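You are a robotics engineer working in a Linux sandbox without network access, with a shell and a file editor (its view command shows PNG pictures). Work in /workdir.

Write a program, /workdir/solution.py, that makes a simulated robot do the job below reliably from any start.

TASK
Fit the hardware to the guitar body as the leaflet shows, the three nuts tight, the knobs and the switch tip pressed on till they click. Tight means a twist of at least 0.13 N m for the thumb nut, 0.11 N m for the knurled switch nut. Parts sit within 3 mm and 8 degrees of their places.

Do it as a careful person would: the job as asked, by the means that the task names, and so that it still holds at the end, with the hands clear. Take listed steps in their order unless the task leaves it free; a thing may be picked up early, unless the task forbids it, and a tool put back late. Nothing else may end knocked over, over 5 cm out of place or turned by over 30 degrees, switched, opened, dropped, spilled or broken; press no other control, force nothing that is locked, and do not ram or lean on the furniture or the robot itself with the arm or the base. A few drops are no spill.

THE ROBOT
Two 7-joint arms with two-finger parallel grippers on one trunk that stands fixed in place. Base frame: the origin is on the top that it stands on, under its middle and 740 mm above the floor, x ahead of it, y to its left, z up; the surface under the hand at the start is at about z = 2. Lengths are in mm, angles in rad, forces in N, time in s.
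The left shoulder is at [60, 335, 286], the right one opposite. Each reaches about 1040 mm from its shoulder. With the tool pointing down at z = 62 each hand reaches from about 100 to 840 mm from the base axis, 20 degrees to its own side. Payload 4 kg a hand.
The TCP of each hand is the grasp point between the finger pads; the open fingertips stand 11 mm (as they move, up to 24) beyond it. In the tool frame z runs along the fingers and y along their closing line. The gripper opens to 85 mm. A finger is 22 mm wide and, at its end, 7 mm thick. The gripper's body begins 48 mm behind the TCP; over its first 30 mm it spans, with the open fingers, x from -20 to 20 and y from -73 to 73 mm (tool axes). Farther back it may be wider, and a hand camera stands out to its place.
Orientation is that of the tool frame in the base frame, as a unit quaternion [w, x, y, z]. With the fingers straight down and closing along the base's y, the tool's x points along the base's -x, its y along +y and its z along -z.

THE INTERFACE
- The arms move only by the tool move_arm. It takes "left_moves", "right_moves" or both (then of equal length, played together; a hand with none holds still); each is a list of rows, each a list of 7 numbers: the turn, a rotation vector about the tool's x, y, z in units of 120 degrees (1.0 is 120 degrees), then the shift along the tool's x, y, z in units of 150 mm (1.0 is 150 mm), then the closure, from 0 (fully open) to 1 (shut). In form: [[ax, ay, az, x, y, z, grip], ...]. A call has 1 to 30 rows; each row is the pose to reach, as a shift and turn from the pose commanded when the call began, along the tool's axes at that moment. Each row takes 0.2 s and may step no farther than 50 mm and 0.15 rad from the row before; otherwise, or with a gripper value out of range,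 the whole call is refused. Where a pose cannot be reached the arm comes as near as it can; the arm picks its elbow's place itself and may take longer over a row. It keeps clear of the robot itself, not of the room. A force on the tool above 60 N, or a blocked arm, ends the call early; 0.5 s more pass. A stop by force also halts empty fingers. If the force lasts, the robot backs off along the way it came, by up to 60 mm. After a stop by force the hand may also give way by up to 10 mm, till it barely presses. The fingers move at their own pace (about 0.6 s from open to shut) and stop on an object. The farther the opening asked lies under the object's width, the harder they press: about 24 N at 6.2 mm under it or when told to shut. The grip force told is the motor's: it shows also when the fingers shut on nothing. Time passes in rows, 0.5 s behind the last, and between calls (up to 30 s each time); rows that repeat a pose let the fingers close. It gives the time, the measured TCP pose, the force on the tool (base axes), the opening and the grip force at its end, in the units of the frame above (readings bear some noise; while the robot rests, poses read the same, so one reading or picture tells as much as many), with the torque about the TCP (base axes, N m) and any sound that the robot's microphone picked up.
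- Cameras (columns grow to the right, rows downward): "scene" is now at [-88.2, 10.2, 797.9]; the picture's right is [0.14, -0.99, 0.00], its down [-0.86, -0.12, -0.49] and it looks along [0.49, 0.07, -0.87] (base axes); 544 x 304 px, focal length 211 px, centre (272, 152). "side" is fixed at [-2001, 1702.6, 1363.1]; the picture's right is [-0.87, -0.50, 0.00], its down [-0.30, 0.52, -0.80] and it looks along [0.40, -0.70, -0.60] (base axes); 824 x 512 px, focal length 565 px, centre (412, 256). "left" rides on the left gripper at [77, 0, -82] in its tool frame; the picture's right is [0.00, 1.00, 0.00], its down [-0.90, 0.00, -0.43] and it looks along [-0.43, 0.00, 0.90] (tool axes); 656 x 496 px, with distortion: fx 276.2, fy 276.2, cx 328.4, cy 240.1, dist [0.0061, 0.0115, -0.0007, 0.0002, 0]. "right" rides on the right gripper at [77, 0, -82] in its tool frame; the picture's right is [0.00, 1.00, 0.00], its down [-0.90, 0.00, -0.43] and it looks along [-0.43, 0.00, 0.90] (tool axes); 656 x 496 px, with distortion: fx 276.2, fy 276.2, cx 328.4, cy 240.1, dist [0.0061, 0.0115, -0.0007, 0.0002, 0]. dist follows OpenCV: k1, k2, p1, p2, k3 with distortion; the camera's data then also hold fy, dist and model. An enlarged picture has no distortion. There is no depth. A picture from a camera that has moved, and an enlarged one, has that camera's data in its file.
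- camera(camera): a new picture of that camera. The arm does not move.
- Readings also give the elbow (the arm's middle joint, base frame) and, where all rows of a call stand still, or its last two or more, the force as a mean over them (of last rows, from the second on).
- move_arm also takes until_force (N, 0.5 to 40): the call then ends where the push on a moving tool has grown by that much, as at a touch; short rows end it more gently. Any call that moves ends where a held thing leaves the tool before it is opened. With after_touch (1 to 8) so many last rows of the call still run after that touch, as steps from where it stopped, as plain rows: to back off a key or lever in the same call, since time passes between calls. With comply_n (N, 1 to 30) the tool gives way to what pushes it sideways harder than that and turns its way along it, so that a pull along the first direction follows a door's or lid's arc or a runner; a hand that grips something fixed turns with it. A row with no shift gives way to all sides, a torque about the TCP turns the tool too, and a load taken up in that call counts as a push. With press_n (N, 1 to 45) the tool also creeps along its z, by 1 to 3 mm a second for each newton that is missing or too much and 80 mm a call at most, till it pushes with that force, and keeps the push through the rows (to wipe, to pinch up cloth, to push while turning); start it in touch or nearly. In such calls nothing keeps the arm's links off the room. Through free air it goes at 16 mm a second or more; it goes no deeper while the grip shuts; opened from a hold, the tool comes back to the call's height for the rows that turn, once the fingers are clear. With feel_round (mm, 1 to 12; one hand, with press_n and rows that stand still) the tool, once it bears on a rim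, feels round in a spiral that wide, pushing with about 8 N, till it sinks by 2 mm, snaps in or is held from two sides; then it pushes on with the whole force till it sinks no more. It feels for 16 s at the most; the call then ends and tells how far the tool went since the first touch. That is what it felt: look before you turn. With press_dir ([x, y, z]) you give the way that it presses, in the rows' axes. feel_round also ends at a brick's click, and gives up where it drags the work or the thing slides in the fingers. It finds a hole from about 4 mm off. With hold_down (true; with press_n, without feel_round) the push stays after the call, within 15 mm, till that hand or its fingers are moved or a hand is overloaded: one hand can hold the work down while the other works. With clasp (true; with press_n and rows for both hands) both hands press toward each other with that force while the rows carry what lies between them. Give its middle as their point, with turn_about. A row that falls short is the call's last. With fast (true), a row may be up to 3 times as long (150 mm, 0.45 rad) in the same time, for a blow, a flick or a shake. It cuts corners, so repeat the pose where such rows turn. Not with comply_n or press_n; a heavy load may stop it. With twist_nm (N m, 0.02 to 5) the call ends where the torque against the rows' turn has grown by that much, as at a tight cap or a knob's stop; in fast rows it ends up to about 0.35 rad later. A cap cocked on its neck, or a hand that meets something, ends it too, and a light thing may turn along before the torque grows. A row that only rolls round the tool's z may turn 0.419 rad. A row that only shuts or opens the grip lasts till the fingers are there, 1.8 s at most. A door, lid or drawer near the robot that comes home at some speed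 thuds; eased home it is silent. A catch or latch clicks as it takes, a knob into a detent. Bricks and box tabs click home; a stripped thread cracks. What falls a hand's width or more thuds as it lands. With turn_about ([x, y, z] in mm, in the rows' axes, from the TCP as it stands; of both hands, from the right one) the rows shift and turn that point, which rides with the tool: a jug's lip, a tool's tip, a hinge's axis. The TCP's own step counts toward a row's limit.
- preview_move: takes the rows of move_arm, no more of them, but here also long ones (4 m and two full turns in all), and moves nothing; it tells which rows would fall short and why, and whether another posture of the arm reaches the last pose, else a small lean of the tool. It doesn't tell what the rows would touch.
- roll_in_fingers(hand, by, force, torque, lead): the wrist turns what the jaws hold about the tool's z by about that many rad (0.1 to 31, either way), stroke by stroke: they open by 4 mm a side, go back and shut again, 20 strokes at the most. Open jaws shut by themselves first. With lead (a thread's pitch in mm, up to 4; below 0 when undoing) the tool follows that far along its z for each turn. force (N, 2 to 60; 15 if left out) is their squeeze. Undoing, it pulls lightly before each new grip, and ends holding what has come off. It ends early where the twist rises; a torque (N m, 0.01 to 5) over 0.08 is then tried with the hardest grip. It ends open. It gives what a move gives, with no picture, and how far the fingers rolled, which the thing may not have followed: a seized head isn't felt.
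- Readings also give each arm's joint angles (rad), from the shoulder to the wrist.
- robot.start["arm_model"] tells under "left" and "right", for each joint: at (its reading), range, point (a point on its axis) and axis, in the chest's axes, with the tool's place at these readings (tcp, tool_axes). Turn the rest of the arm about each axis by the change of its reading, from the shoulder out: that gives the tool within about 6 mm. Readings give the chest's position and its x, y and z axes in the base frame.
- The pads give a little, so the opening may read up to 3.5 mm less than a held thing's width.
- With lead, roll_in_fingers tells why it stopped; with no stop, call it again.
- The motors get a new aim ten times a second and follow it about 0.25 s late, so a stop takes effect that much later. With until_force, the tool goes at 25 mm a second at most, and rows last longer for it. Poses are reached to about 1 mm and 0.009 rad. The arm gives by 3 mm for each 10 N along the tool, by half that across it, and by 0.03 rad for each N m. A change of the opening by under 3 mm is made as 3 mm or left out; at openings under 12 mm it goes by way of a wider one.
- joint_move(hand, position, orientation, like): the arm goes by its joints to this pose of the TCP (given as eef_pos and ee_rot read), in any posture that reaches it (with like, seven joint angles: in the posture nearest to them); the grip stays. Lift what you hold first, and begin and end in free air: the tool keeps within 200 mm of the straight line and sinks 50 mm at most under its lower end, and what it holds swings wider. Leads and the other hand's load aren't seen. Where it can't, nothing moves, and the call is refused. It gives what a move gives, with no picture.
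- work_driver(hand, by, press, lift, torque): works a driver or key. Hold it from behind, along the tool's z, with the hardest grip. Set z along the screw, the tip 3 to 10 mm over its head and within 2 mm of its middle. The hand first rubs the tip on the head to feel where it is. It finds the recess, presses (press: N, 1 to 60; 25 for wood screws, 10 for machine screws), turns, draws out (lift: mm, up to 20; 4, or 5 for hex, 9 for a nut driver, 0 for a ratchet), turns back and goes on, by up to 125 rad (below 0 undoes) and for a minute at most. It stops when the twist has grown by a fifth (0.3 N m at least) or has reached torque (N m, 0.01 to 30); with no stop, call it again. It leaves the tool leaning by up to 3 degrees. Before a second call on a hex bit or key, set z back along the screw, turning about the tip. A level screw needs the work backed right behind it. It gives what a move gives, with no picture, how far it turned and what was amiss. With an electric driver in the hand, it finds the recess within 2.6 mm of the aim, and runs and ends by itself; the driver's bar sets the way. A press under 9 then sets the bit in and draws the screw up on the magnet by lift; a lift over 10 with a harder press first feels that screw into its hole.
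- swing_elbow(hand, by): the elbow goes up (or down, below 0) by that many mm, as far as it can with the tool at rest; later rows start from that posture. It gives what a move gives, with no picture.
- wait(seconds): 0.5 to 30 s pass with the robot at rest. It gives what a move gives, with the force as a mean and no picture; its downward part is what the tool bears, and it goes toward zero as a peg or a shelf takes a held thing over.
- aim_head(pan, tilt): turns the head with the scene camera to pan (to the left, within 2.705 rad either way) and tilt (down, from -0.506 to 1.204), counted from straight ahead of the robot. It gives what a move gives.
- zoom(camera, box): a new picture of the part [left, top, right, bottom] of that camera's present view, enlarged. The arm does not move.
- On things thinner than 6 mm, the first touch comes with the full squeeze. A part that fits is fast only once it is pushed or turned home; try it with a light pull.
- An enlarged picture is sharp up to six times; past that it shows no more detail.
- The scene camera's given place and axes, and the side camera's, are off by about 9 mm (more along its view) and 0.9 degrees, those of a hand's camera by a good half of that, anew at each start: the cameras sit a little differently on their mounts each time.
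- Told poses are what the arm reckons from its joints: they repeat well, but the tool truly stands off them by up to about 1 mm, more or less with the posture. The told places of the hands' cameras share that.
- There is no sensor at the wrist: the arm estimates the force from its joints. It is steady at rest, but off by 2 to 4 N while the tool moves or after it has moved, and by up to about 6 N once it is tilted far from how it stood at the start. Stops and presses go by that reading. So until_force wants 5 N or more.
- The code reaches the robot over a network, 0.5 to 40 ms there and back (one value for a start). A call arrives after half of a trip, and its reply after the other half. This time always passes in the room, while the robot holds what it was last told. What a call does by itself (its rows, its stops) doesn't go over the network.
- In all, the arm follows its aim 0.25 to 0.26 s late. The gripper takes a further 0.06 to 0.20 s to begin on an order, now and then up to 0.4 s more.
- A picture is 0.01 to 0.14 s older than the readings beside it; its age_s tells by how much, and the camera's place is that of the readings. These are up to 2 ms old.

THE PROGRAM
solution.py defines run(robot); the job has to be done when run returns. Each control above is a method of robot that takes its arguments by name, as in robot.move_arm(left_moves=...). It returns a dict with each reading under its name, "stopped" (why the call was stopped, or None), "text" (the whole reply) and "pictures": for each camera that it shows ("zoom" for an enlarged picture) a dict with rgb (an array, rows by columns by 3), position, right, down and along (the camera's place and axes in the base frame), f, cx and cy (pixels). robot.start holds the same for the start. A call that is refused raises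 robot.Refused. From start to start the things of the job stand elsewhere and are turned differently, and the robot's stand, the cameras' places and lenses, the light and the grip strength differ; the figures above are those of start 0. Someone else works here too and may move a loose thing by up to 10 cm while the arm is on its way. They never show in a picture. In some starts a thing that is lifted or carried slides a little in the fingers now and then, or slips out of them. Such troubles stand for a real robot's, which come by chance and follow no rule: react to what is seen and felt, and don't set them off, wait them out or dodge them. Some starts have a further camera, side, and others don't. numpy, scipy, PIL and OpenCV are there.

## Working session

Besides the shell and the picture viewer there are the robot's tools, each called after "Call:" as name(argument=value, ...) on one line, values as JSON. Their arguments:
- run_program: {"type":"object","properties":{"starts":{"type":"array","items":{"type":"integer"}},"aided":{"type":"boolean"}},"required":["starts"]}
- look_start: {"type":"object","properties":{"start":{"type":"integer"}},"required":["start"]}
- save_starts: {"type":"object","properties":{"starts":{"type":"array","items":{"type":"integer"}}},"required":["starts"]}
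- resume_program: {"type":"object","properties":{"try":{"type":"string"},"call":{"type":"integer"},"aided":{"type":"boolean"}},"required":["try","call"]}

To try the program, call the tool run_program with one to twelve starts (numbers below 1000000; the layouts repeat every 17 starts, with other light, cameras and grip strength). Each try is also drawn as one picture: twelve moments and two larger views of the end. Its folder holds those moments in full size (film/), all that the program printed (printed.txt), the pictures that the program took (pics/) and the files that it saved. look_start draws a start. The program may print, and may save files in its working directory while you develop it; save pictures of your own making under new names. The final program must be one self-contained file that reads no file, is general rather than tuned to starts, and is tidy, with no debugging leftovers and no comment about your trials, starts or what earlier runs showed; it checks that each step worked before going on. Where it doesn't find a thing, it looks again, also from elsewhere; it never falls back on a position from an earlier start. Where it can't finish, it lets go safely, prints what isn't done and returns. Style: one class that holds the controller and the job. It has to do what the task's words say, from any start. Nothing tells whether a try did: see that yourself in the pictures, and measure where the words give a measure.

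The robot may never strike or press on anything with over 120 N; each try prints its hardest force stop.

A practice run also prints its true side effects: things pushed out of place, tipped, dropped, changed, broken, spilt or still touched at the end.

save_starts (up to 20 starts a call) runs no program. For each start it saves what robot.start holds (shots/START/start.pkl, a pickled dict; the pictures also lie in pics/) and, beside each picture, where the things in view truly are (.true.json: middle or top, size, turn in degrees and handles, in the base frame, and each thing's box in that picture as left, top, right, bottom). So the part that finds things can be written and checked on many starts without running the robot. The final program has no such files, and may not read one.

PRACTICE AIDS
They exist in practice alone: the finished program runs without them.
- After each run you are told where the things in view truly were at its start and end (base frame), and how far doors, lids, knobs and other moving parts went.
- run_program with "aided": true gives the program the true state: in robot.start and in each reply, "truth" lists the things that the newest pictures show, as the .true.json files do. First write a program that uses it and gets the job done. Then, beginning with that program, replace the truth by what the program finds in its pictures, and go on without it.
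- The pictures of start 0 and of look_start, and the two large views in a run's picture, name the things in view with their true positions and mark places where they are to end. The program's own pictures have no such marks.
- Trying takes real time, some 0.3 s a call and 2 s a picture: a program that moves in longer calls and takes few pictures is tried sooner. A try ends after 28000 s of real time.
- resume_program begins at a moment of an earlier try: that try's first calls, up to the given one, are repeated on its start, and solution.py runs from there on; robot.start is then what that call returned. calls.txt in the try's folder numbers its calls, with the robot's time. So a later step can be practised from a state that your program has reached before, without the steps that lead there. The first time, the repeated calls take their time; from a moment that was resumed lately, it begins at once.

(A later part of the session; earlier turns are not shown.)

```bash
cd /workdir/dev; cat src/60_bench.py src/70_plans.py src/80_job.py
```

```text
    # ------------------------------------------------------------- the bench

    def overview(self):
        """Roughly where the body lies, as the head's camera sees it."""
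        views = []
        for hand in HANDS:
            self.park(hand)
        for pan in (-0.7, 0.0, 0.7):
            self.robot.aim_head(pan=pan, tilt=1.0)
            views.append(view_of(self.robot.camera(camera="scene")["pictures"]["scene"]))
        ahead = (np.abs(self.places[..., 0] - 350) < 250) & (np.abs(self.places[..., 1]) < 850)
        return self.match_body(views, ahead, 15)[:3, 3]

    @staticmethod
    def match_body(views, allowed, degrees):
        contrast, pose = best_match(chart(views, BODY_HEIGHT)["teal"], outline_points(BODY_OUTLINE),
                                    np.radians(np.arange(0, 360, degrees)), 20, allowed)
        if contrast < 0.2:
            raise RuntimeError("the body is not to be seen")
        return shifted(pose, BODY_HEIGHT * UP)

    def survey(self, middle):
        """Pictures from high up that cover the bench on both sides of a point."""
        views, wish = [], UP + 0.12 * min(self.setbacks, 3) * unit(self.random.normal(size=3) * [1, 1, 0])
        for row, offset in enumerate(range(-500, 501, 200)):
            for x in (500, 215) if row % 2 else (215, 500):
                views += self.views_of(np.array([x, middle[1] + offset, 10.0]), 175, 400, [wish])
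        return views

    def distances(self, point):
        return np.linalg.norm(self.places[..., :2] - point[:2], axis=2)

    def find_bench(self):
        """Finds the body, the leaflet, the boards and the loose parts."""
        middle = self.overview() if self.body is None else self.leaflet[:3, 3] - [180, 0, 0]
        views = self.survey(middle)
        body = self.match_body(views, self.distances(middle) < 260, 4)
        maps = chart(views, 16.0)
        beside = ~area(carry(body, BODY_OUTLINE), MAP_CELL)
        contrast, leaflet = best_match(
            maps["paper"], grid(np.arange(0, 14, 2), np.arange(-LEAFLET_HALF_WIDTH, LEAFLET_HALF_WIDTH + 1, 2), [0]),
            np.radians(np.arange(-10, 11)), 14, beside & (self.distances(body[:3, 3]) < 480))
        if contrast < 0.3:
            raise RuntimeError("the leaflet is not to be seen")
        self.body, self.leaflet, self.loose, self.bumps = body, leaflet, [], []
        self.map_bench(maps)
        self.find_boards(views, maps["sharp"], beside & self.work_area)
        self.draw_heights()
        self.measure_body(views)
        self.take_stock(views, 8)

    def map_bench(self, maps):
        """Marks out where parts may lie, and how high the leaflet, the wall and the things of other jobs stand."""
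        depth, aside, _ = np.moveaxis(within(self.leaflet, self.places), -1, 0)
        leaflet = (depth > -6) & (np.abs(aside) < LEAFLET_HALF_WIDTH + 8)
        outside = np.abs(aside) > WORK_HALF_WIDTH
        self.marked = maps["sharp"] > 0.45
        self.clutter = np.select(
            [depth > WALL_DISTANCE, leaflet, (np.abs(aside) > WORK_HALF_WIDTH + 120) & (depth > -25),
             outside & (~maps["seen"] | grown(maps["foreign"] > 0.6, 2)), outside & grown(self.marked, 2)],
            [2000, LEAFLET_HEIGHT * ramp(depth, -6, LEAFLET_HALF_DEPTH - 6) + 5, LEAFLET_HEIGHT, CLUTTER_HEIGHT, 25])
        self.work_area = (np.abs(aside) < WORK_HALF_WIDTH + 25) & (depth < WALL_DISTANCE - 30) & ~leaflet
        self.work_area &= (aside < WORK_HALF_WIDTH) & (self.places[..., 0] > 30)
        for centre in (*self.shoulder.values(), HEAD_POLE):
            self.work_area &= self.distances(centre) > 60

    def find_boards(self, views, sharp, allowed):
        outline = rim(1, 0, BOARD_SIZE[:2] / 2 - 1, np.zeros(2), 1)[0]
        self.boards = []
        for _ in range(7):
            guess = best_match(sharp, outline, np.radians(np.arange(0, 180, 2)), 8, allowed)[1]
            if guess is None or len(self.boards) == 2:
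                break
            board = fit(views, guess, board_edges, np.zeros(3), [5, 5, 1e-3, 1e-4, 1e-4, 0.03], [5, 3, 2, 1, 0.7])
            found = np.divide(*edge_support(views, board, board_edges, 0.6)) > 0.42
            self.boards += [board] if found else []
            allowed = allowed & (self.distances(guess[:3, 3]) > (140 if found else 20))

    def measure_body(self, views, hands=HANDS):
        """Refines the body's pose, first in the views that it was found in, then in close-ups."""
        edges = body_edges(self.done, np.zeros(3), 200)
        self.body = fit(views, self.body, edges, np.zeros(3), [5, 5, 1, 1e-4, 1e-4, 0.03], [6, 4, 2.5, 1.5, 1])
        views = [view for x in (-65, 85) for view in self.stereo(carry(self.body, [x, 0, 0]), 115, hands)]
        edges = body_edges(self.done, np.zeros(3), 200)
        self.body = fit(views, self.body, edges, np.zeros(3), [3, 3, 2, 1e-4, 1e-4, 0.02], [3, 2, 1.2, 0.7, 0.5])
        self.draw_heights()
        if np.divide(*edge_support(views, self.body, edges, 0.5)) < 0.35:
            raise RuntimeError("the body is not where it seemed to be")

    # ----------------------------------------------------------- loose parts

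    def missing(self, kind):
        return kind.count - sum(thing.kind is kind for thing in self.loose + self.done)

    def take_stock(self, views, misses):
        """Examines the likeliest spots in the views till each kind is complete or too many showed nothing."""
        levels = cv2.erode(np.minimum(self.tight[::MAP_CELL, ::MAP_CELL], self.body[2, 3]), disc(12))
        maps = chart(views, cv2.GaussianBlur(cv2.dilate(levels, disc(12)), (0, 0), 3) + 9)
        body = area(carry(self.body, BODY_OUTLINE), MAP_CELL)
        maps["dark"] *= np.where(grown(body, 11) & grown(~body, 5), 0.3, 1).astype(np.float32)
        fixed = [carry(self.body @ place, solid.rims[0]) for solid, place in SOCKETS]
        fixed += [carry(self.body @ step.home, step.kind.skin) for step in self.done]
        for kind in KINDS:
            glare = 0.8 if kind is HUMBUCKER else 0.3
            layer = sum(maps[name] * (1 if name == kind.colour else glare) for name in PART_COLOURS)
            yaws = [0] if kind.round else np.radians(np.arange(0, 180, 12))
            tried, failures = np.zeros(MAP_SHAPE, bool), 0
            while self.missing(kind) > 0 and failures < misses:
                known = covered(np.vstack(fixed + [carry(part.pose, part.kind.skin) for part in self.loose]), 5)
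                contrast, guess = best_match(layer * ~known, kind.skin, yaws, 8, self.work_area & ~known & ~tried)
                if contrast < 0.12:
                    break
                tried |= covered(carry(guess, np.vstack([kind.skin, 0.4 * kind.skin])), 5)
                failures += self.examine(guess[:3, 3], kind) is None

    def floors(self, point, kind):
        """The heights at which a part near the point may rest."""
        body = area(carry(self.body, BODY_OUTLINE))[cells(point + grid([-1, 0, 1], [-1, 0, 1], [0]) * kind.radius)]
        levels = list(self.body[2, 3] + np.array([-8, 0, 8, 16, 23])) if body.any() else []
        return levels + ([] if body.all() else [0, BOARD_SIZE[2] - 0.5] + [PEG_SHOULDER] * (kind is SWITCH_RING))

    def examine(self, point, kind, doubt=14, hands=HANDS):
        """Measures the part near a point, which is likely of this kind, and notes it among the loose ones."""
        rivals = [other for other in KINDS if (other.colour, other.round) == (kind.colour, kind.round)]
        point = np.array([*point[:2], np.median(self.floors(point, kind)) + 6])
        radius = max(other.radius for other in rivals) + doubt + 6
        views = self.stereo(point, radius, hands)
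        part = find_pose(views, kind, point, self.floors(point, kind), doubt)
        if part.share < 0.65:
            part = likeliest([part] + [find_pose(views, other, point, self.floors(point, other), doubt)
                                       for other in rivals if other is not kind])
        if part.share > 0.35 and (part.share < 0.5 or part.pose[2, 2] < 0.75):
            point, axis = carry(part.pose, part.kind.middle), part.pose[:3, 2] * (-1 if kind.round else 1)
            wish = UP + 0.7 * unit(axis * [1, 1, 0] + [1e-3, 0, 0])
            views += self.views_of(point, part.kind.radius + 14, 185, [wish], [views[0].hand])
            part = find_pose(views, part.kind, point, [carry(part.pose, part.kind.hull)[:, 2].min()], 6)
        if part.share < 0.45 or (kind.round and colour_shares(views, part.kind, part.pose)[kind.colour] < 0.35):
            return None
        return self.note(part)

    def note(self, part):
        """Adds a part to the loose ones, in place of any that was thought to lie there."""
        middle = carry(part.pose, part.kind.middle)
        if part.kind.round:
            part.pose = frame(turn(swing(UP, part.pose[:3, 2])), part.pose[:3, 3])
        if part.kind is SWITCH_RING and abs(middle[2] - PEG_SHOULDER) < 4:
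            self.bumps.append(grid(np.arange(-6, 7), np.arange(-6, 7), [PEG_HEIGHT]) + middle * [1, 1, 0])
        self.loose = [other for other in self.loose
                      if np.linalg.norm(carry(other.pose, other.kind.middle) - middle) > 8] + [part]
        self.clutter[covered(carry(part.pose, part.kind.skin), 14) & (self.clutter <= CLUTTER_HEIGHT)
                     & (np.abs(within(self.leaflet, self.places)[..., 1]) > WORK_HALF_WIDTH)] = 0
        self.draw_heights()
        return part

    def forget(self, part):
        self.loose = [other for other in self.loose if other is not part]
        self.last_seen = part.pose[:3, 3]
        self.draw_heights()

    def loose_parts(self, kind):
        """The known loose parts of a kind; if there is none, it is sought, first near where one was last."""
        def known():
            return [part for part in self.loose if part.kind is kind]

        if self.last_seen is not None:
            point, self.last_seen = self.last_seen * [1, 1, 0] + 15 * UP, None
            self.take_stock(self.views_of(point, 150, 330, [UP + [0.25, 0, 0], UP - [0.25, 0, 0]]), 3)
        if not known():
            self.take_stock(self.survey(self.leaflet[:3, 3]), 8)
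        if not known():
            self.find_bench()
        if not known():
            raise RuntimeError("it is nowhere to be seen")
        return known()

    # ----------------------------------------------------------------- plans

    def picking(self, hand, part, hold):
        """For each grip of a hold, the cheapest way to take a part by it: the cost, the tool's pose and the gap."""
        poses = (part.pose @ part.kind.spins)[None] @ hold.grips[:, None]
        cost = 0.7 * tilt_of(poses) + tilt_of(poses) ** 2 + 3 * poses[..., 2, 1] ** 2 + self.setbacks * self.random.random(poses.shape[1])
        cost[(tilt_of(poses) > 1.1) | (np.abs(poses[..., 2, 1]) > 0.65)] = np.inf
        cost[np.isfinite(cost)] += self.strain(hand, poses[np.isfinite(cost)])
        extra, gaps = np.full(cost.shape, np.inf), np.zeros(cost.shape)
        for gap, price in reversed(GRIP_GAPS):
            gap = min(gap, (FULL_OPENING - hold.width) / 2)
            free = np.isfinite(cost) & (np.isfinite(extra) | (gaps == 0).all())
            for distance in (0, 25):
                free[free] = self.clearance(shifted(poses[free], distance * way_out(poses[free])), hold.width, gap) > 0
            extra[free], gaps[free] = price, gap
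        free = np.isfinite(extra)
        extra[free] += 0.6 * (self.height_over(self.wide, poses[free], finger_points(hold.width, 4)) < 0)
        best = np.arange(len(poses)), (cost + extra).argmin(1)
        return (cost + extra)[best], poses[best], gaps[best]

    def fitting(self, hand, step, width, grips):
        """For each grip, the cheapest way to fit the part from it: the cost, the spin and the height of release."""
        poses = (self.body @ step.home @ step.kind.spins)[None] @ grips[:, None]
        cost = (1 + self.setbacks) * (1.5 * tilt_of(poses) + 1.5 * tilt_of(poses) ** 2)
        cost[tilt_of(poses) > (0.01 if step.twist else 1.15)] = np.inf
        if step.twist:
            cost[np.hypot(*grips[:, :2, 3].T) > 1.5] = np.inf
        cost[np.isfinite(cost)] += self.strain(hand, poses[np.isfinite(cost)])
        lift = np.zeros(cost.shape)
        lift[np.isfinite(cost)] = np.maximum(0, -self.clearance(poses[np.isfinite(cost)], width, RELEASE_GAP))
        cost = np.where(lift <= step.drop + 0.3 * self.setbacks, cost + 0.2 * lift, np.inf)
        if step.twist:
            cost = ndimage.maximum_filter1d(cost, 5, axis=1, mode="wrap")
        best = np.arange(len(poses)), cost.argmin(1)
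        return cost[best], step.kind.spins[best[1]], lift[best]

    def free_spots(self, step):
        """Level, empty spots on the bench and the boards, and how handy each is for taking a part to its place."""
        heights = self.tight[::MAP_CELL, ::MAP_CELL]
        uneven = (cv2.morphologyEx(heights, cv2.MORPH_GRADIENT, disc(1)) > 1) | (heights > 20) | ~self.work_area
        radius = max(38, step.kind.radius + 12) / MAP_CELL
        free = ~grown(uneven, radius)
        unmarked = free & ~grown(self.marked, radius / 2)
        spots = (self.places + heights[..., None] * UP)[::8, ::8][(unmarked if unmarked.sum() > 2000 else free)[::8, ::8]]
        spots = self.random.permutation(spots)[:50]
        attitudes = headings(4)[:, None] @ TOOL_DOWN
        target = (self.body @ step.home)[:3, 3]
        cost = np.min([self.strain(hand, frame(attitudes, spots)).min(0)
                       + self.strain(hand, frame(attitudes, target)).min() for hand in HANDS], 0)
        return spots, np.minimum(cost, 12) + 0.002 * np.linalg.norm(spots - target, axis=1)

    def resting(self, hand, width, rest, spots, spot_costs):
        """The cheapest spot and heading for setting a part down in a given way: the cost and the tool's pose."""
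        poses = frame(headings(12)[:, None], spots) @ rest
        cost = self.strain(hand, poses) + spot_costs
        cost[np.isfinite(cost)] += np.where(self.clearance(poses[np.isfinite(cost)], width, RELEASE_GAP) > -0.5, 0, np.inf)
        best = np.unravel_index(cost.argmin(), cost.shape)
        return cost[best], poses[best]

    def plan(self, step):
        """The cheapest way to take a loose part: straight to its place, or first to a spot where it lies better."""
        plans, takes = [], []
        for part in self.loose_parts(step.kind):
            self.draw_heights(without=part)
            for hand, hold in product(HANDS, step.kind.holds):
                cost, poses, gaps = self.picking(hand, part, hold)
                able = np.isfinite(cost)
                if able.any():
                    takes.append(SimpleNamespace(part=part, hand=hand, width=hold.width, grips=hold.grips[able],
                                                 cost=(cost + hold.cost)[able], poses=poses[able], gaps=gaps[able]))
                    cost = takes[-1].cost + self.fitting(hand, step, hold.width, takes[-1].grips)[0]
                    plans.append((cost.min() + 0.3 * self.parked[hand], takes[-1], cost.argmin(), True))
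        self.draw_heights()
        if min((plan[0] for plan in plans), default=np.inf) > 5:
            spots = self.free_spots(step)
            for take in takes:
                cost, poses = rests(step.kind, take.width, take.grips)
                plans += [(3 + take.cost[index] + cost[index]
                           + self.resting(take.hand, take.width, poses[index], *spots)[0], take, index, False)
                          for index in np.argsort(take.cost + cost)[:6]]
        cost, take, index, direct = min(plans, key=lambda plan: plan[0], default=(np.inf, None, 0, False))
        if not np.isfinite(cost):
            raise RuntimeError("there is no room for the fingers")
        return SimpleNamespace(part=take.part, hand=take.hand, width=take.width, pose=take.poses[index],
                               gap=take.gaps[index], direct=direct, cost=cost)

    # -------------------------------------------------------------- handling

    def pick(self, plan):
        """Takes a loose part, once a last look has shown that it is still there."""
        hand, part, kind = plan.hand, plan.part, plan.part.kind
        out, grip = way_out(plan.pose), np.linalg.inv(part.pose) @ plan.pose
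        self.travel(hand, shifted(plan.pose, (kind.size[2] + 28) * out), FULL_OPENING)
        view = self.look(hand, carry(part.pose, kind.middle), kind.radius + 12)
        seen = refit([view], kind, part.pose, [2, 2, 0.4, 0.01, 0.01, 1e-3 if kind.round else 0.03], [2.5, 1.5, 0.8, 0.4])
        if seen.share < 0.35:
            self.forget(part)
            raise RuntimeError("it is no longer where it was")
        goal = seen.pose @ grip
        self.line(hand, shifted(goal, (kind.size[2] + 12) * out), plan.width + 2 * plan.gap, rest=3)
        if not self.line(hand, goal, step=4, rest=1, until_force=TOUCH_FORCE):
            if (self.aim[hand][:3, 3] - goal[:3, 3]) @ out > 2.5:
                self.line(hand, shifted(self.aim[hand], 45 * out))
                self.forget(part)
                raise RuntimeError("the fingers met something on the way to it")
            self.line(hand, shifted(self.aim[hand], 0.7 * out))
        grip = np.linalg.inv(seen.pose) @ self.aim[hand]
        self.set_fingers(hand, 0)
        self.forget(part)
        if not -4.5 < self.opening(hand) - plan.width < 1.5:
            self.let_go(hand, plan.width + 2 * plan.gap)
            raise RuntimeError("the fingers did not close on it as they should")
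        self.held[hand], self.last_seen = SimpleNamespace(kind=kind, grip=grip, width=plan.width), None
        self.line(hand, shifted(self.aim[hand], 50 * unit(out + UP)), step=8)

    def let_go(self, hand, opening):
        """Opens the fingers and draws them back."""
        self.held[hand] = None
        self.set_fingers(hand, opening)
        self.line(hand, shifted(self.aim[hand], 40 * way_out(self.aim[hand])), step=8, rest=3)

    def check_grip(self, hand):
        """Measures how the part lies between the pads, where it can only slide and turn in their plane."""
        part = self.held[hand]
        kind, pose = part.kind, np.linalg.inv(part.grip)
        view = self.look(hand, carry(self.reading(hand) @ pose, kind.middle), kind.radius + 12)
        view.eye = self.mount[hand]
        seen = refit([view], kind, pose, [0.6, 0.2, 1.2, 0.01, 0.03, 0.006], [1.5, 0.9, 0.5, 0.3, 0.25])
        middle = carry(pose, kind.middle)
        turned = frame(turn(np.radians(np.arange(-36, 37, 6))[:, None] * [0, 1, 0]), middle) @ shifted(pose, -middle)
        shifts = np.arange(-12, 12.1, 0.7)[:, None] * unit(np.cross(middle - view.eye[:3, 3], [0, 1, 0]))
        slid = likeliest([refit([view], kind, guess, [2, 0.2, 4, 0.01, 0.1, 0.006], [1.5, 0.9, 0.5, 0.3, 0.25])
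                          for guess in search([view], turned, shifts, part_edges(kind), kind.middle, 0.8)[:2]])
        seen = slid if slid.share > seen.share + 0.1 else seen
        if seen.share < 0.3:
            raise RuntimeError("it does not lie in the fingers as it should")
        part.grip = np.linalg.inv(seen.pose)

    def set_down(self, hand, step):
        """Sets the held part down on a free spot, as nearly upright as its grip allows, and measures it there."""
        part = self.held[hand]
        cost, goal = self.resting(hand, part.width, rests(part.kind, part.width, part.grip[None])[1][0],
                                  *self.free_spots(step))
        self.travel(hand, shifted(goal, 25 * UP))
        self.line(hand, shifted(goal, -0.5 * UP), step=2.5, rest=1, until_force=TOUCH_FORCE)
        self.last_seen = carry(self.aim[hand] @ np.linalg.inv(part.grip), part.kind.middle)
        self.let_go(hand, part.width + 2 * RELEASE_GAP + 4)
        if self.examine(self.last_seen, part.kind, 20):
            self.last_seen = None

    def locate_place(self, hand, step):
        """The body's pose as this hand sees it at the place of a step."""
        centre, radius = step.home[:3, 3] * [1, 1, 0], step.kind.radius + 3
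        views = self.stereo(carry(self.body, centre + 8 * UP), radius + 14, [hand])
        edges = body_edges(self.done, centre, radius)
        body = fit(views, self.body, edges, centre, [1.5, 1.5, 0.7, 1e-4, 1e-4, 1e-4 if step.kind.round else 0.004],
                   [2, 1.2, 0.7, 0.4, 0.3])
        if np.divide(*edge_support(views, body, edges)) < 0.25:
            views = self.views_of(carry(self.body, [20, 0, 0]), 280, 420, [UP], [hand])
            self.body = self.match_body(views, self.distances(self.body[:3, 3]) < 160, 4)
            self.measure_body(views, [hand])
            return self.body
        return body

    def upright_grip(self, hand, step):
        """The grip to reckon with: a nut is taken to be in line with the tool if it nearly is."""
        part = self.held[hand]
        pose = np.linalg.inv(part.grip)
        if step.twist and angle_between(pose[:3, 2], -UP) < 0.1:
            middle = carry(pose, part.kind.middle)
            pose = frame(turn(swing(pose[:3, 2], -UP)), middle) @ shifted(pose, -middle)
        return np.linalg.inv(pose)

    def seat_of(self, hand, step, body):
        """The tool's pose with the held part home, and how far above it the fingers have to stay."""
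        grip = self.upright_grip(hand, step)
        cost, spin, lift = self.fitting(hand, step, self.held[hand].width, grip[None])
        if not np.isfinite(cost[0]):
            raise RuntimeError("it cannot be fitted from this grip")
        return body @ step.home @ spin[0] @ grip, lift[0]

    def insert(self, hand, step):
        """Sets the held part on its place and lets it go there; returns the body's pose as measured for it."""
        self.travel(hand, shifted(self.seat_of(hand, step, self.body)[0], (step.depth + 50) * UP))
        body = self.locate_place(hand, step)
        self.travel(hand, shifted(self.seat_of(hand, step, body)[0], (step.depth + 20) * UP))
        self.check_grip(hand)
        seat, lift = self.seat_of(hand, step, body)
        self.travel(hand, shifted(seat, (step.depth + 12) * UP))
        self.line(hand, shifted(seat, (lift - 0.5) * UP), step=2, rest=2, until_force=TOUCH_FORCE)
        if self.aim[hand][2, 3] - seat[2, 3] > max(step.depth - 3, lift + 1.5):
            self.bear_down(hand, SEATING_FORCE, feel_round=3)
        part = self.held[hand]
        self.last_seen = carry(body, step.home[:3, 3])
        if step.twist:
            self.tighten(hand, step)
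        self.let_go(hand, part.width + 2 * RELEASE_GAP)
        return body

    def bear_down(self, hand, force, **options):
        """Pushes straight down with a force, then eases off."""
        self.play(hand, [self.aim[hand]] * 6, press_n=force, press_dir=(-self.aim[hand][2, :3]).tolist(), **options)
        pose = self.reading(hand)
        self.aim[hand] = shifted(pose, -ARM_GIVE * force * UP)
        self.line(hand, pose)

    def tighten(self, hand, step):
        self.held[hand] = None
        for _ in range(4):
            self.state = self.robot.roll_in_fingers(hand=hand, by=25.0, force=15.0, torque=step.twist, lead=THREAD_PITCH)
            if self.state["stopped"]:
                break
        self.aim[hand] = self.reading(hand)

    def press_home(self, hand, step, body):
        """Presses on the top of a part with the shut fingertips."""
        grip = frame(TOOL_DOWN, (step.kind.size[2] + fingertip(0)) * UP)
        poses = body @ step.home @ POST.spins @ grip
        cost = self.strain(hand, poses) + np.linalg.norm(rotvec(poses[:, :3, :3] @ self.aim[hand][:3, :3].T), axis=1)
        seat = poses[np.argmin(cost + 10 * (self.clearance(poses, 0, 0) < -1))]
        self.travel(hand, shifted(seat, (step.depth + 14) * UP), 0)
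        self.line(hand, shifted(seat, -14 * UP), step=1.5, until_force=CLICK_FORCE)
        self.line(hand, shifted(seat, 45 * UP), step=10, rest=3)

    def inspect(self, hand, step, body):
        """Tells whether the part sits on its place; if it lies anywhere near, it counts as loose again."""
        kind, home = step.kind, body @ step.home
        views = self.stereo(carry(home, kind.middle), kind.radius + 14, [hand])
        seen = likeliest([refit(views, kind, shifted(home, rise * UP), [1, 1, 3, 0.05, 0.05, 0.02], [2, 1.2, 0.7, 0.4])
                          for rise in np.arange(0, step.depth + 3, 3)])
        self.inspected = seen.share, within(home, seen.pose[:3, 3]), angle_between(seen.pose[:3, 2], UP)
        return seen.share > 0.3 and np.hypot(*self.inspected[1][:2]) < 2.5 and self.inspected[2] < 0.1

    # --------------------------------------------------------------- the job

    def attempt(self, step):
        """Brings a part one move nearer to its place; tells whether it is fitted now."""
        for hand in HANDS:
            if self.held[hand]:
                self.set_down(hand, step)
        plan = self.plan(step)
        self.pick(plan)
        if not plan.direct:
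            self.set_down(plan.hand, step)
            return False
        body = self.insert(plan.hand, step)
        if step.clicks:
            self.press_home(plan.hand, step, body)
        if not self.inspect(plan.hand, step, body):
            raise RuntimeError("it does not sit on its place")
        self.last_seen = None
        return True

    def persist(self, name, action):
        """Repeats an action till it tells that it is done; tells whether that came about."""
        self.setbacks = 0
        for _ in range(ATTEMPTS):
            try:
                if action():
                    return True
            except RuntimeError as trouble:
                print(f"{name}: {trouble}")
                self.setbacks += 1
        return False

    def prepare(self):
        for hand in HANDS:
            if self.mount[hand] is CAMERA_MOUNT:
                self.calibrate(hand)
        self.find_bench()
        return True

    def run(self):
        if self.persist("the bench", self.prepare):
            for step in STEPS:
                if not self.persist(step.kind.name, lambda: self.attempt(step)):
                    break
                self.done.append(step)
                self.draw_heights()
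        for hand in HANDS:
            self.park(hand)
        undone = [step.kind.name for step in STEPS[len(self.done):]]
        print("Not fitted: " + ", ".join(undone) if undone else "All parts are fitted.")


def run(robot):
    GuitarFitter(robot).run()
```

```bash
cd /workdir/dev; cat src/28_edges.py src/29a_colours.py src/29b_pose.py
```

```text
def project(view, points):
    """The pixels of points in a view, and the pixels per mm there."""
    seen = within(view.eye, points)
    scale = view.focal / np.maximum(seen[..., 2], 1.0)
    return seen[..., :2] * scale[..., None] + view.centre, scale


def on_level(view, pixels, height):
    """The points at a height that a view shows at these pixels."""
    pixels = np.asarray(pixels, float)
    rays = np.concatenate([(pixels - view.centre) / view.focal, np.ones(pixels.shape[:-1] + (1,))], -1)
    rays = rays @ view.eye[:3, :3].T
    return view.eye[:3, 3] + rays * (height - view.eye[2, 3]) / np.minimum(rays[..., 2:], -0.02)


def tones(rgb):
    """Brightness, redness and yellowness on a scale on which shade is a mere offset."""
    levels = np.arange(256, dtype=np.float32)
    red, green, blue = np.moveaxis(0.65 * np.log((levels + 14) / (310 - levels))[rgb], -1, 0)
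    return cv2.GaussianBlur(np.dstack([(red + green + blue) / 3, red - green, green - blue]), (0, 0), 0.9)


def view_of(shot):
    """A picture with its camera's data, prepared for measuring."""
    axes = Rotation.from_matrix(np.c_[shot["right"], shot["down"], shot["along"]]).as_matrix()
    shades = tones(shot["rgb"])
    return SimpleNamespace(rgb=shot["rgb"], tones=shades, soft=cv2.GaussianBlur(shades, (0, 0), 2), focal=shot["f"],
                           centre=np.array([shot["cx"], shot["cy"]]) - 0.5, eye=frame(axes, shot["position"]))


def sample(image, pixels):
    pixels = np.asarray(pixels, np.float32)
    values = cv2.remap(image, pixels.reshape(len(pixels), -1, 2), None, cv2.INTER_LINEAR,
                       borderMode=cv2.BORDER_REPLICATE)
    return values.reshape(pixels.shape[:-1] + image.shape[2:])


def trace(view, pose, edges):
    """The edges of a posed thing in a view: points, pixels, normals, pixels per mm and lengths in mm."""
    points, steps = edges(view, pose)
    points = carry(pose, points)
    pixels, scale = project(view, points)
    along = project(view, points + steps @ pose[:3, :3].T)[0] - pixels
    keep = ((pixels > 3) & (pixels < np.array(view.rgb.shape[1::-1]) - 4)).all(1)
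    along, scale = along[keep], scale[keep]
    return points[keep], pixels[keep], unit(along)[:, ::-1] * [1, -1], scale, np.linalg.norm(along, axis=1) / scale


def nearest_edges(view, pixels, normals, reach):
    """How far along each normal the likeliest edge lies, and how clear it is, from 0 to 1."""
    stride = max(0.5, reach.max() / 12)
    offsets = np.arange(-np.ceil(1.5 * reach.max() / stride) - 2, np.ceil(1.5 * reach.max() / stride) + 3) * stride
    image = view.tones if stride < 1.5 else view.soft
    line = pixels[:, None] + offsets[:, None] * normals[:, None]
    aside = 1.5 * max(1.0, stride) * normals[:, None, ::-1] * [1, -1]
    left, middle, right = (sample(image, line + side * aside) for side in (-1, 0, 1))
    profile = (left + middle + right) / 3
    across = np.linalg.norm(profile[:, 2:] - profile[:, :-2], axis=2) / (2 * stride)
    lengthwise = np.linalg.norm(right - left, axis=2)[:, 1:-1] / (3 * max(1.0, stride))
    clear = across ** 2 / (across ** 2 + (2.5 * lengthwise) ** 2 + FAINT_EDGE ** 2)
    peak = (across[:, 1:-1] >= across[:, 2:]) & (across[:, 1:-1] > across[:, :-2])
    merit = peak * (clear * across ** 0.4)[:, 1:-1] * np.exp(-0.5 * (offsets[2:-2] / (0.7 * reach[:, None])) ** 2)
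    rows, best = np.arange(len(pixels)), merit.argmax(1) + 1
    before, top, after = (across[rows, best + step] for step in (-1, 0, 1))
    fine = np.clip(0.5 * (before - after) / np.minimum(before - 2 * top + after, -1e-9), -0.5, 0.5)
    return offsets[1:-1][best] + fine * stride, clear[rows, best] * (merit.max(1) > 0)


def edge_support(views, pose, edges, tolerance=0.3):
    """The length of a posed thing's edges that the views bear out, and their whole length, per view."""
    found = whole = 0.0
    for view in views:
        _, pixels, normals, scale, length = trace(view, pose, edges)
        if len(pixels):
            slack = np.hypot(tolerance * scale, 0.5)
            miss, clear = nearest_edges(view, pixels, normals, 1.5 * slack)
            found += length @ (clear * np.exp(-0.5 * (miss / slack) ** 2))
            whole += length.sum()
    return found / len(views), whole / len(views)


def fit(views, pose, edges, pivot, spread, reaches):
    """Moves a pose till the thing's edges lie on those in the views.

    The spread tells how far it may shift along and turn about the base axes through the pivot;
    the edges are sought within each of the reaches in turn.
    """
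    moved, stiffness = np.zeros(6), np.diag(1 / np.asarray(spread, float) ** 2)
    for reach in reaches:
        centre, rows = carry(pose, pivot), []
        for view in views:
            points, pixels, normals, scale, length = trace(view, pose, edges)
            if len(pixels):
                miss, clear = nearest_edges(view, pixels, normals, np.maximum(reach * scale, 1.2))
                slope = np.c_[normals, -(normals * (pixels - view.centre)).sum(1) / view.focal] @ view.eye[:3, :3].T
                noise = np.hypot(0.35 * reach, 0.3 / scale)
                rows.append((np.c_[slope, np.cross(points - centre, slope)] / noise[:, None],
                             miss / scale / noise, clear * length / 4))
        if not rows:
            break
        slopes, misses, weights = joined(rows)
        step = np.zeros(6)
        for width in (3.0, 1.5, 1.0):
            weighted = slopes.T * weights / (1 + ((misses - slopes @ step) / width) ** 2)
            step = np.linalg.solve(weighted @ slopes + stiffness, weighted @ misses - stiffness @ moved)
        moved += step
        pose = frame(turn(step[3:]), centre + step[:3]) @ shifted(pose, -centre)
    return pose


def edge_maps(view, slack):
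    """For eight directions, how clear an edge lies within some pixels of each cell, and the cells' size."""
    size = max(1.0, slack / 1.5)
    image = cv2.resize(view.tones, None, fx=1 / np.sqrt(size), fy=1 / np.sqrt(size), interpolation=cv2.INTER_AREA)
    dx, dy = (cv2.Sobel(image, -1, *order) / (8 * np.sqrt(size)) for order in ((1, 0), (0, 1)))
    xx, xy, yy = (cv2.blur((one * other).sum(2), (3, 3)) for one, other in ((dx, dx), (dx, dy), (dy, dy)))
    maps = []
    for angle in np.arange(8) * np.pi / 8:
        across = xx * np.cos(angle) ** 2 + xy * np.sin(2 * angle) + yy * np.sin(angle) ** 2
        clear = across / (across + 4 * np.abs(xx + yy - across) + (2 * FAINT_EDGE) ** 2)
        clear = cv2.dilate(clear, cv2.getStructuringElement(cv2.MORPH_ELLIPSE, (2 * int(slack / np.sqrt(size) / 2) + 1,) * 2))
        clear = cv2.resize(clear, None, fx=1 / np.sqrt(size), fy=1 / np.sqrt(size), interpolation=cv2.INTER_AREA)
        maps.append(cv2.GaussianBlur(clear, (0, 0), 0.7))
    return np.array(maps, np.float32), size


def search(views, poses, shifts, edges, pivot, tolerance):
    """Gives each pose the shift at which it matches the views' edges best; the best come first."""
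    merit = np.zeros((len(poses), len(shifts)), np.float32)
    centre = np.mean([carry(pose, pivot) for pose in poses], 0)
    for view in views:
        origin, scale = project(view, centre)
        maps, size = edge_maps(view, tolerance * scale)
        moves = np.rint((project(view, centre + shifts)[0] - origin) / size).astype(int)
        border = np.abs(moves).max() + 2
        maps = np.pad(maps - 0.22, ((0, 0), (border, border), (border, border)))
        moves = (moves @ [1, maps.shape[2]]).astype(np.int32)
        for row, pose in enumerate(poses):
            _, pixels, normals, _, length = trace(view, pose, edges)
            column, line = ((pixels + 0.5) / size + border).astype(int).T
            layer = np.rint(np.arctan2(normals[:, 1], normals[:, 0]) / np.pi * 8).astype(int) % 8
            cells = np.ravel_multi_index((layer, line, column), maps.shape).astype(np.int32)
            merit[row] += length.astype(np.float32) @ maps.take(cells[:, None] + moves)
    return shifted(np.asarray(poses), shifts[merit.argmax(1)])[np.argsort(-merit.max(1))]


def disc(radius):
    return cv2.getStructuringElement(cv2.MORPH_ELLIPSE, (2 * int(radius) + 1,) * 2)


def colours(view):
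    """How far each pixel is of each colour, judged against the wood in the view."""
    light, red, yellow = np.moveaxis(view.tones, -1, 0)
    wooden = (red > 0.08) & (yellow > 0.12) & (yellow < 2.2 * red) & (light > -0.8)
    wood = np.median(view.tones[wooden], 0) if wooden.mean() > 0.03 else np.array([0.1, 0.25, 0.33])
    teal = ramp(-red, 0.2, 0.4)
    dark = ramp(wood[0] - light, 0.7, 1.1)
    grey = ramp(wood[1] - red, 0.25 * wood[1], 0.55 * wood[1])
    return {"teal": teal,
            "dark": dark * ramp(-red, -0.75 * wood[1], -0.45 * wood[1]),
            "pale": grey * (1 - dark) * (1 - teal),
            "gold": ramp(np.hypot(yellow - wood[2], np.maximum(red - wood[1], 0)), 0.14, 0.32) * (yellow > wood[2]),
            "paper": grey * ramp(light - wood[0], -0.35, -0.1)}


def islands(view, scale):
    """The pixels on sharp edges, and those of the small things that they enclose; scale is in pixels per mm."""
    slope = np.sqrt(sum((cv2.Sobel(view.tones, -1, *order) ** 2).sum(2) for order in ((1, 0), (0, 1)))) / 8
    sharp = cv2.dilate((slope > 0.03).astype(np.uint8), disc(1))
    _, labels, boxes, _ = cv2.connectedComponentsWithStats(1 - sharp, connectivity=4)
    enclosed = np.hypot(boxes[:, 2], boxes[:, 3]) < 115 * scale
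    enclosed[np.r_[labels[0], labels[-1], labels[:, 0], labels[:, -1]]] = False
    enclosed[0] = True
    return sharp, cv2.morphologyEx(enclosed[labels].astype(np.float32), cv2.MORPH_OPEN, disc(4.5 * scale + 1))


def cells(points, size=1):
    """The rows and columns at these points in a map of the bench with cells of that size."""
    index = np.rint((np.asarray(points)[..., :2] - MAP_CORNER) / size).astype(int)
    return tuple(np.clip(index[..., axis], 0, MAP_EXTENT[axis] // size - 1) for axis in (0, 1))


def map_places():
    """The points on the bench under the cells of a colour map."""
    axes = [corner + MAP_CELL * np.arange(count) for corner, count in zip(MAP_CORNER, MAP_SHAPE)]
    return grid(*axes, [0]).reshape(*MAP_SHAPE, 3)


def area(corners, size=1):
    """The cells of a map that lie within a polygon."""
    mask = np.zeros(np.array(MAP_EXTENT) // size, np.uint8)
    polygon = np.rint(16 * (np.asarray(corners)[:, 1::-1] - MAP_CORNER[::-1]) / size).astype(np.int32)
    return cv2.fillPoly(mask, [polygon], 1, shift=4) > 0


def covered(points, margin):
    """The cells of a colour map that lie within a margin of some points."""
    mask = np.zeros(MAP_SHAPE, bool)
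    mask[cells(points, MAP_CELL)] = True
    return grown(mask, margin / MAP_CELL)


def grown(mask, radius):
    return cv2.distanceTransform((~mask).astype(np.uint8), cv2.DIST_L2, 3) <= radius


def chart(views, levels):
    """Maps of the bench from above at these levels: one for each colour, and one of sharp edges."""
    places = map_places() + np.asarray(levels)[..., None] * UP
    maps, total = {}, np.full(MAP_SHAPE, 1e-3, np.float32)
    for view in views:
        size = np.array(view.rgb.shape[1::-1])
        rows, columns = cells(on_level(view, grid([0, size[0]], [0, size[1]]), 0.0), MAP_CELL)
        window = np.s_[rows.min():rows.max() + 1, columns.min():columns.max() + 1]
        pixels, _ = project(view, places[window])
        steep = -unit(places[window] - view.eye[:3, 3])[..., 2]
        weight = ramp(np.minimum(pixels, size - pixels).min(-1), 2, 30) * steep ** 6
        layers = colours(view)
        layers["sharp"], island = islands(view, view.focal / view.eye[2, 3])
        layers["foreign"] = np.max([layers[name] for name in ("teal", "dark", "pale")], 0)
        for name, layer in layers.items():
            layer = (layer * island if name in PART_COLOURS else layer).astype(np.float32)
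            maps.setdefault(name, np.zeros(MAP_SHAPE, np.float32))[window] += weight * sample(layer, pixels)
        total[window] += weight
    return {"seen": total > 0.01, **{name: layer / total for name, layer in maps.items()}}


def best_match(layer, footprint, yaws, margin, allowed):
    """Where a footprint of points stands out most on a map from its margin: the contrast and the pose."""
    half = int((np.linalg.norm(footprint[:, :2], axis=1).max() + margin) / MAP_CELL) + 2
    left, top, width, height = cv2.boundingRect(allowed.astype(np.uint8))
    window = np.s_[max(top - half, 0):top + height + half, max(left - half, 0):left + width + half]
    best = (0.0, None)
    for yaw in yaws if allowed.any() else ():
        inner = np.zeros((2 * half + 1,) * 2, np.uint8)
        inner[tuple(np.rint(footprint[:, :2] @ turn(yaw * UP)[:2, :2].T / MAP_CELL).astype(int).T + half)] = 1
        inner = cv2.morphologyEx(inner, cv2.MORPH_CLOSE, disc(1))
        outer = cv2.dilate(inner, disc(margin / MAP_CELL)) - cv2.dilate(inner, disc(1))
        contrast = cv2.filter2D(layer[window], -1, inner / inner.sum() - outer / outer.sum()) * allowed[window]
        _, value, _, (column, row) = cv2.minMaxLoc(contrast)
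        if value > best[0]:
            place = MAP_CORNER + MAP_CELL * np.array([row + window[0].start, column + window[1].start])
            best = (value, frame(turn(yaw * UP), [*place, 0]))
    return best


def part_edges(kind):
    return lambda view, pose: edges_seen(kind.solid, within(pose, view.eye[:3, 3]))


def part_sketch(kind, tolerance):
    """Like part_edges, but rougher and remembered from one search to the next."""
    def edges(view, pose):
        key = tuple(np.rint(9 * unit(within(pose, view.eye[:3, 3]) - kind.middle)))
        if key not in kind.sketches:
            points, steps = edges_seen(kind.solid, 180 * unit(np.array(key)) + kind.middle, tolerance / 2)
            kind.sketches[key] = points[::2], 2 * steps[::2]
        return kind.sketches[key]
    return edges


def attitudes(kind):
    """The ways in which a part may stand, lean or lie."""
    if kind.round:
        angles = [(yaw, tilt, 0) for tilt in range(0, 181, 15)
                  for yaw in np.linspace(0, 360, max(1, round(24 * np.sin(np.radians(tilt)))), endpoint=False)]
    else:
        leans = [(0, 0, 180), (14, 0, 360), (28, 0, 360), (0, 22, 360), (15, 22, 360), (-15, 22, 360)]
        if kind is not PICKUP_RING:
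            leans += [(0, 90, 360), (14, 90, 360), (-14, 90, 360), (0, 180, 180), (14, 180, 360)]
        angles = [(yaw, pitch, roll) for pitch, roll, span in leans for yaw in range(0, span, 6)]
    return Rotation.from_euler("ZXY", angles, degrees=True).as_matrix()


def judge(views, kind, pose):
    """A sighting of a part at a pose: how well the views bear it out."""
    found, whole = edge_support(views, pose, part_edges(kind))
    return SimpleNamespace(kind=kind, pose=pose, merit=found - 0.3 * whole, share=found / (whole + 1e-6))


def likeliest(sightings):
    return max(sightings, key=lambda sighting: sighting.merit)


def refit(views, kind, pose, spread, reaches):
    return judge(views, kind, fit(views, pose, part_edges(kind), kind.middle, spread, reaches))


def find_pose(views, kind, point, floors, doubt):
    """The sighting of a part that rests on one of the floors within the doubt of a point."""
    tolerance = 0.6 + kind.size.max() / 45
    axes = attitudes(kind)
    origins = np.c_[(point - axes @ kind.middle)[:, :2], -(axes[:, 2] @ kind.skin.T).min(1)]
    shifts = grid(*[np.arange(-doubt, doubt + 0.1, tolerance)] * 2, [0])
    reaches, sightings = [1.4 * tolerance, 0.8 * tolerance, 0.5 * tolerance, 0.4], []
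    for floor in floors:
        poses = search(views, frame(axes, origins + floor * UP), shifts, part_sketch(kind, tolerance), kind.middle,
                       tolerance)
        unlike = [pose for pose in poses[3:40] if pose[:3, 2] @ poses[0][:3, 2] < 0.5]
        sightings += [refit(views, kind, pose, [5, 5, 3, 0.2, 0.2, 0.2], reaches) for pose in [*poses[:3], *unlike[:2]]]
    return likeliest(sightings)


def colour_shares(views, kind, pose):
    """How much of a part's picture is of each colour."""
    shares = []
    for view in views:
        mask = np.zeros(view.rgb.shape[:2], np.uint8)
        pixels, scale = project(view, carry(pose, kind.skin))
        columns, rows = np.clip(np.rint(pixels), 0, np.array(mask.shape[::-1]) - 1).astype(int).T
        mask[rows, columns] = 1
        mask = cv2.morphologyEx(mask, cv2.MORPH_CLOSE, disc(kind.cell * scale.mean() + 1)) > 0
        layers = colours(view)
        shares.append([layers[name][mask].mean() for name in PART_COLOURS])
    return dict(zip(PART_COLOURS, np.mean(shares, 0)))


def body_edges(done, centre, radius):
    """The edges of the sockets and of the fitted parts within a radius of a point of the body."""
    parts = [(step.kind.solid, step.home) for step in done]
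    near = [(solid, place) for solid, place in SOCKETS + parts if np.hypot(*(place[:2, 3] - centre[:2])) < radius + 45]
    known = {}

    def edges(view, pose):
        if id(view) not in known:
            eye, pieces = within(pose, view.eye[:3, 3]), []
            for solid, place in near:
                points, steps = edges_seen(solid, within(place, eye))
                points = carry(place, points)
                keep = (points[:, 2] > -0.1) & (np.hypot(*(points - centre)[:, :2].T) < radius)
                for other, home in near:
                    if home is not place:
                        keep[keep] &= ~hidden(other, within(home, points[keep]), within(home, eye))
                pieces.append((points[keep], steps[keep]))
            known[id(view)] = joined(pieces)
        return known[id(view)]
    return edges


def board_edges(view, pose):
    return edges_seen(BOARD, within(pose, view.eye[:3, 3]))


def outline_points(corners):
    """Points 2 mm apart that fill an outline."""
    points = grid(*(np.arange(low, high, 2.0) for low, high in zip(corners.min(0)[:2], corners.max(0)[:2])), [0])
    return points[area(corners + [400, 0, 0])[cells(points + [400, 0, 0])]]


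def rests(kind, width, grips):
    """The best way to set a part down from each grip: its cost, and the tool's pose over the origin of a floor.

    Upright is best, even from a lean; else the part is laid on its side, a step toward standing it up.
    """
    wristward = -grips[:, :3, 2]
    flank = unit(wristward * [1, 1 if kind.round else 0, 0])
    points = np.vstack([finger_points(width, RELEASE_GAP), hand_points(width + 2 * RELEASE_GAP)])
    spare = np.where(points[:, 2] < -30, HAND_ROOM, FINGER_ROOM) + 0.3
    costs, poses = [], []
    for up, stage, limit in ((UP, 0, kind.lean), (flank, 9, 0.15), (-UP, 18, 0.15)):
        toward = swing(np.broadcast_to(up, wristward.shape), wristward)
        for share in (0, 0.5, 0.75, 1):
            lean = np.minimum(share * limit, np.linalg.norm(toward, axis=1))
            upward = (turn(unit(toward) * lean[:, None]) @ np.asarray(up)[..., None])[..., 0]
            parts = frame(turn(swing(upward, UP)))
            tools = parts @ grips
            lowest = (parts[:, 2, :3] @ kind.hull.T).min(1)
            drop = np.maximum(0, lowest - (tools[:, 2, :3] @ points.T - spare).min(1) - tools[:, 2, 3])
            cost = stage + 2 * (lean / limit) ** 2 + 0.3 * drop + tilt_of(tools) ** 2
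            costs.append(np.where(drop < 2 + 12 * kind.lean, cost, np.inf))
            poses.append(shifted(tools, (drop - lowest)[:, None] * UP))
    best = np.argmin(costs, 0), np.arange(len(grips))
    return np.array(costs)[best], np.array(poses)[best]
```

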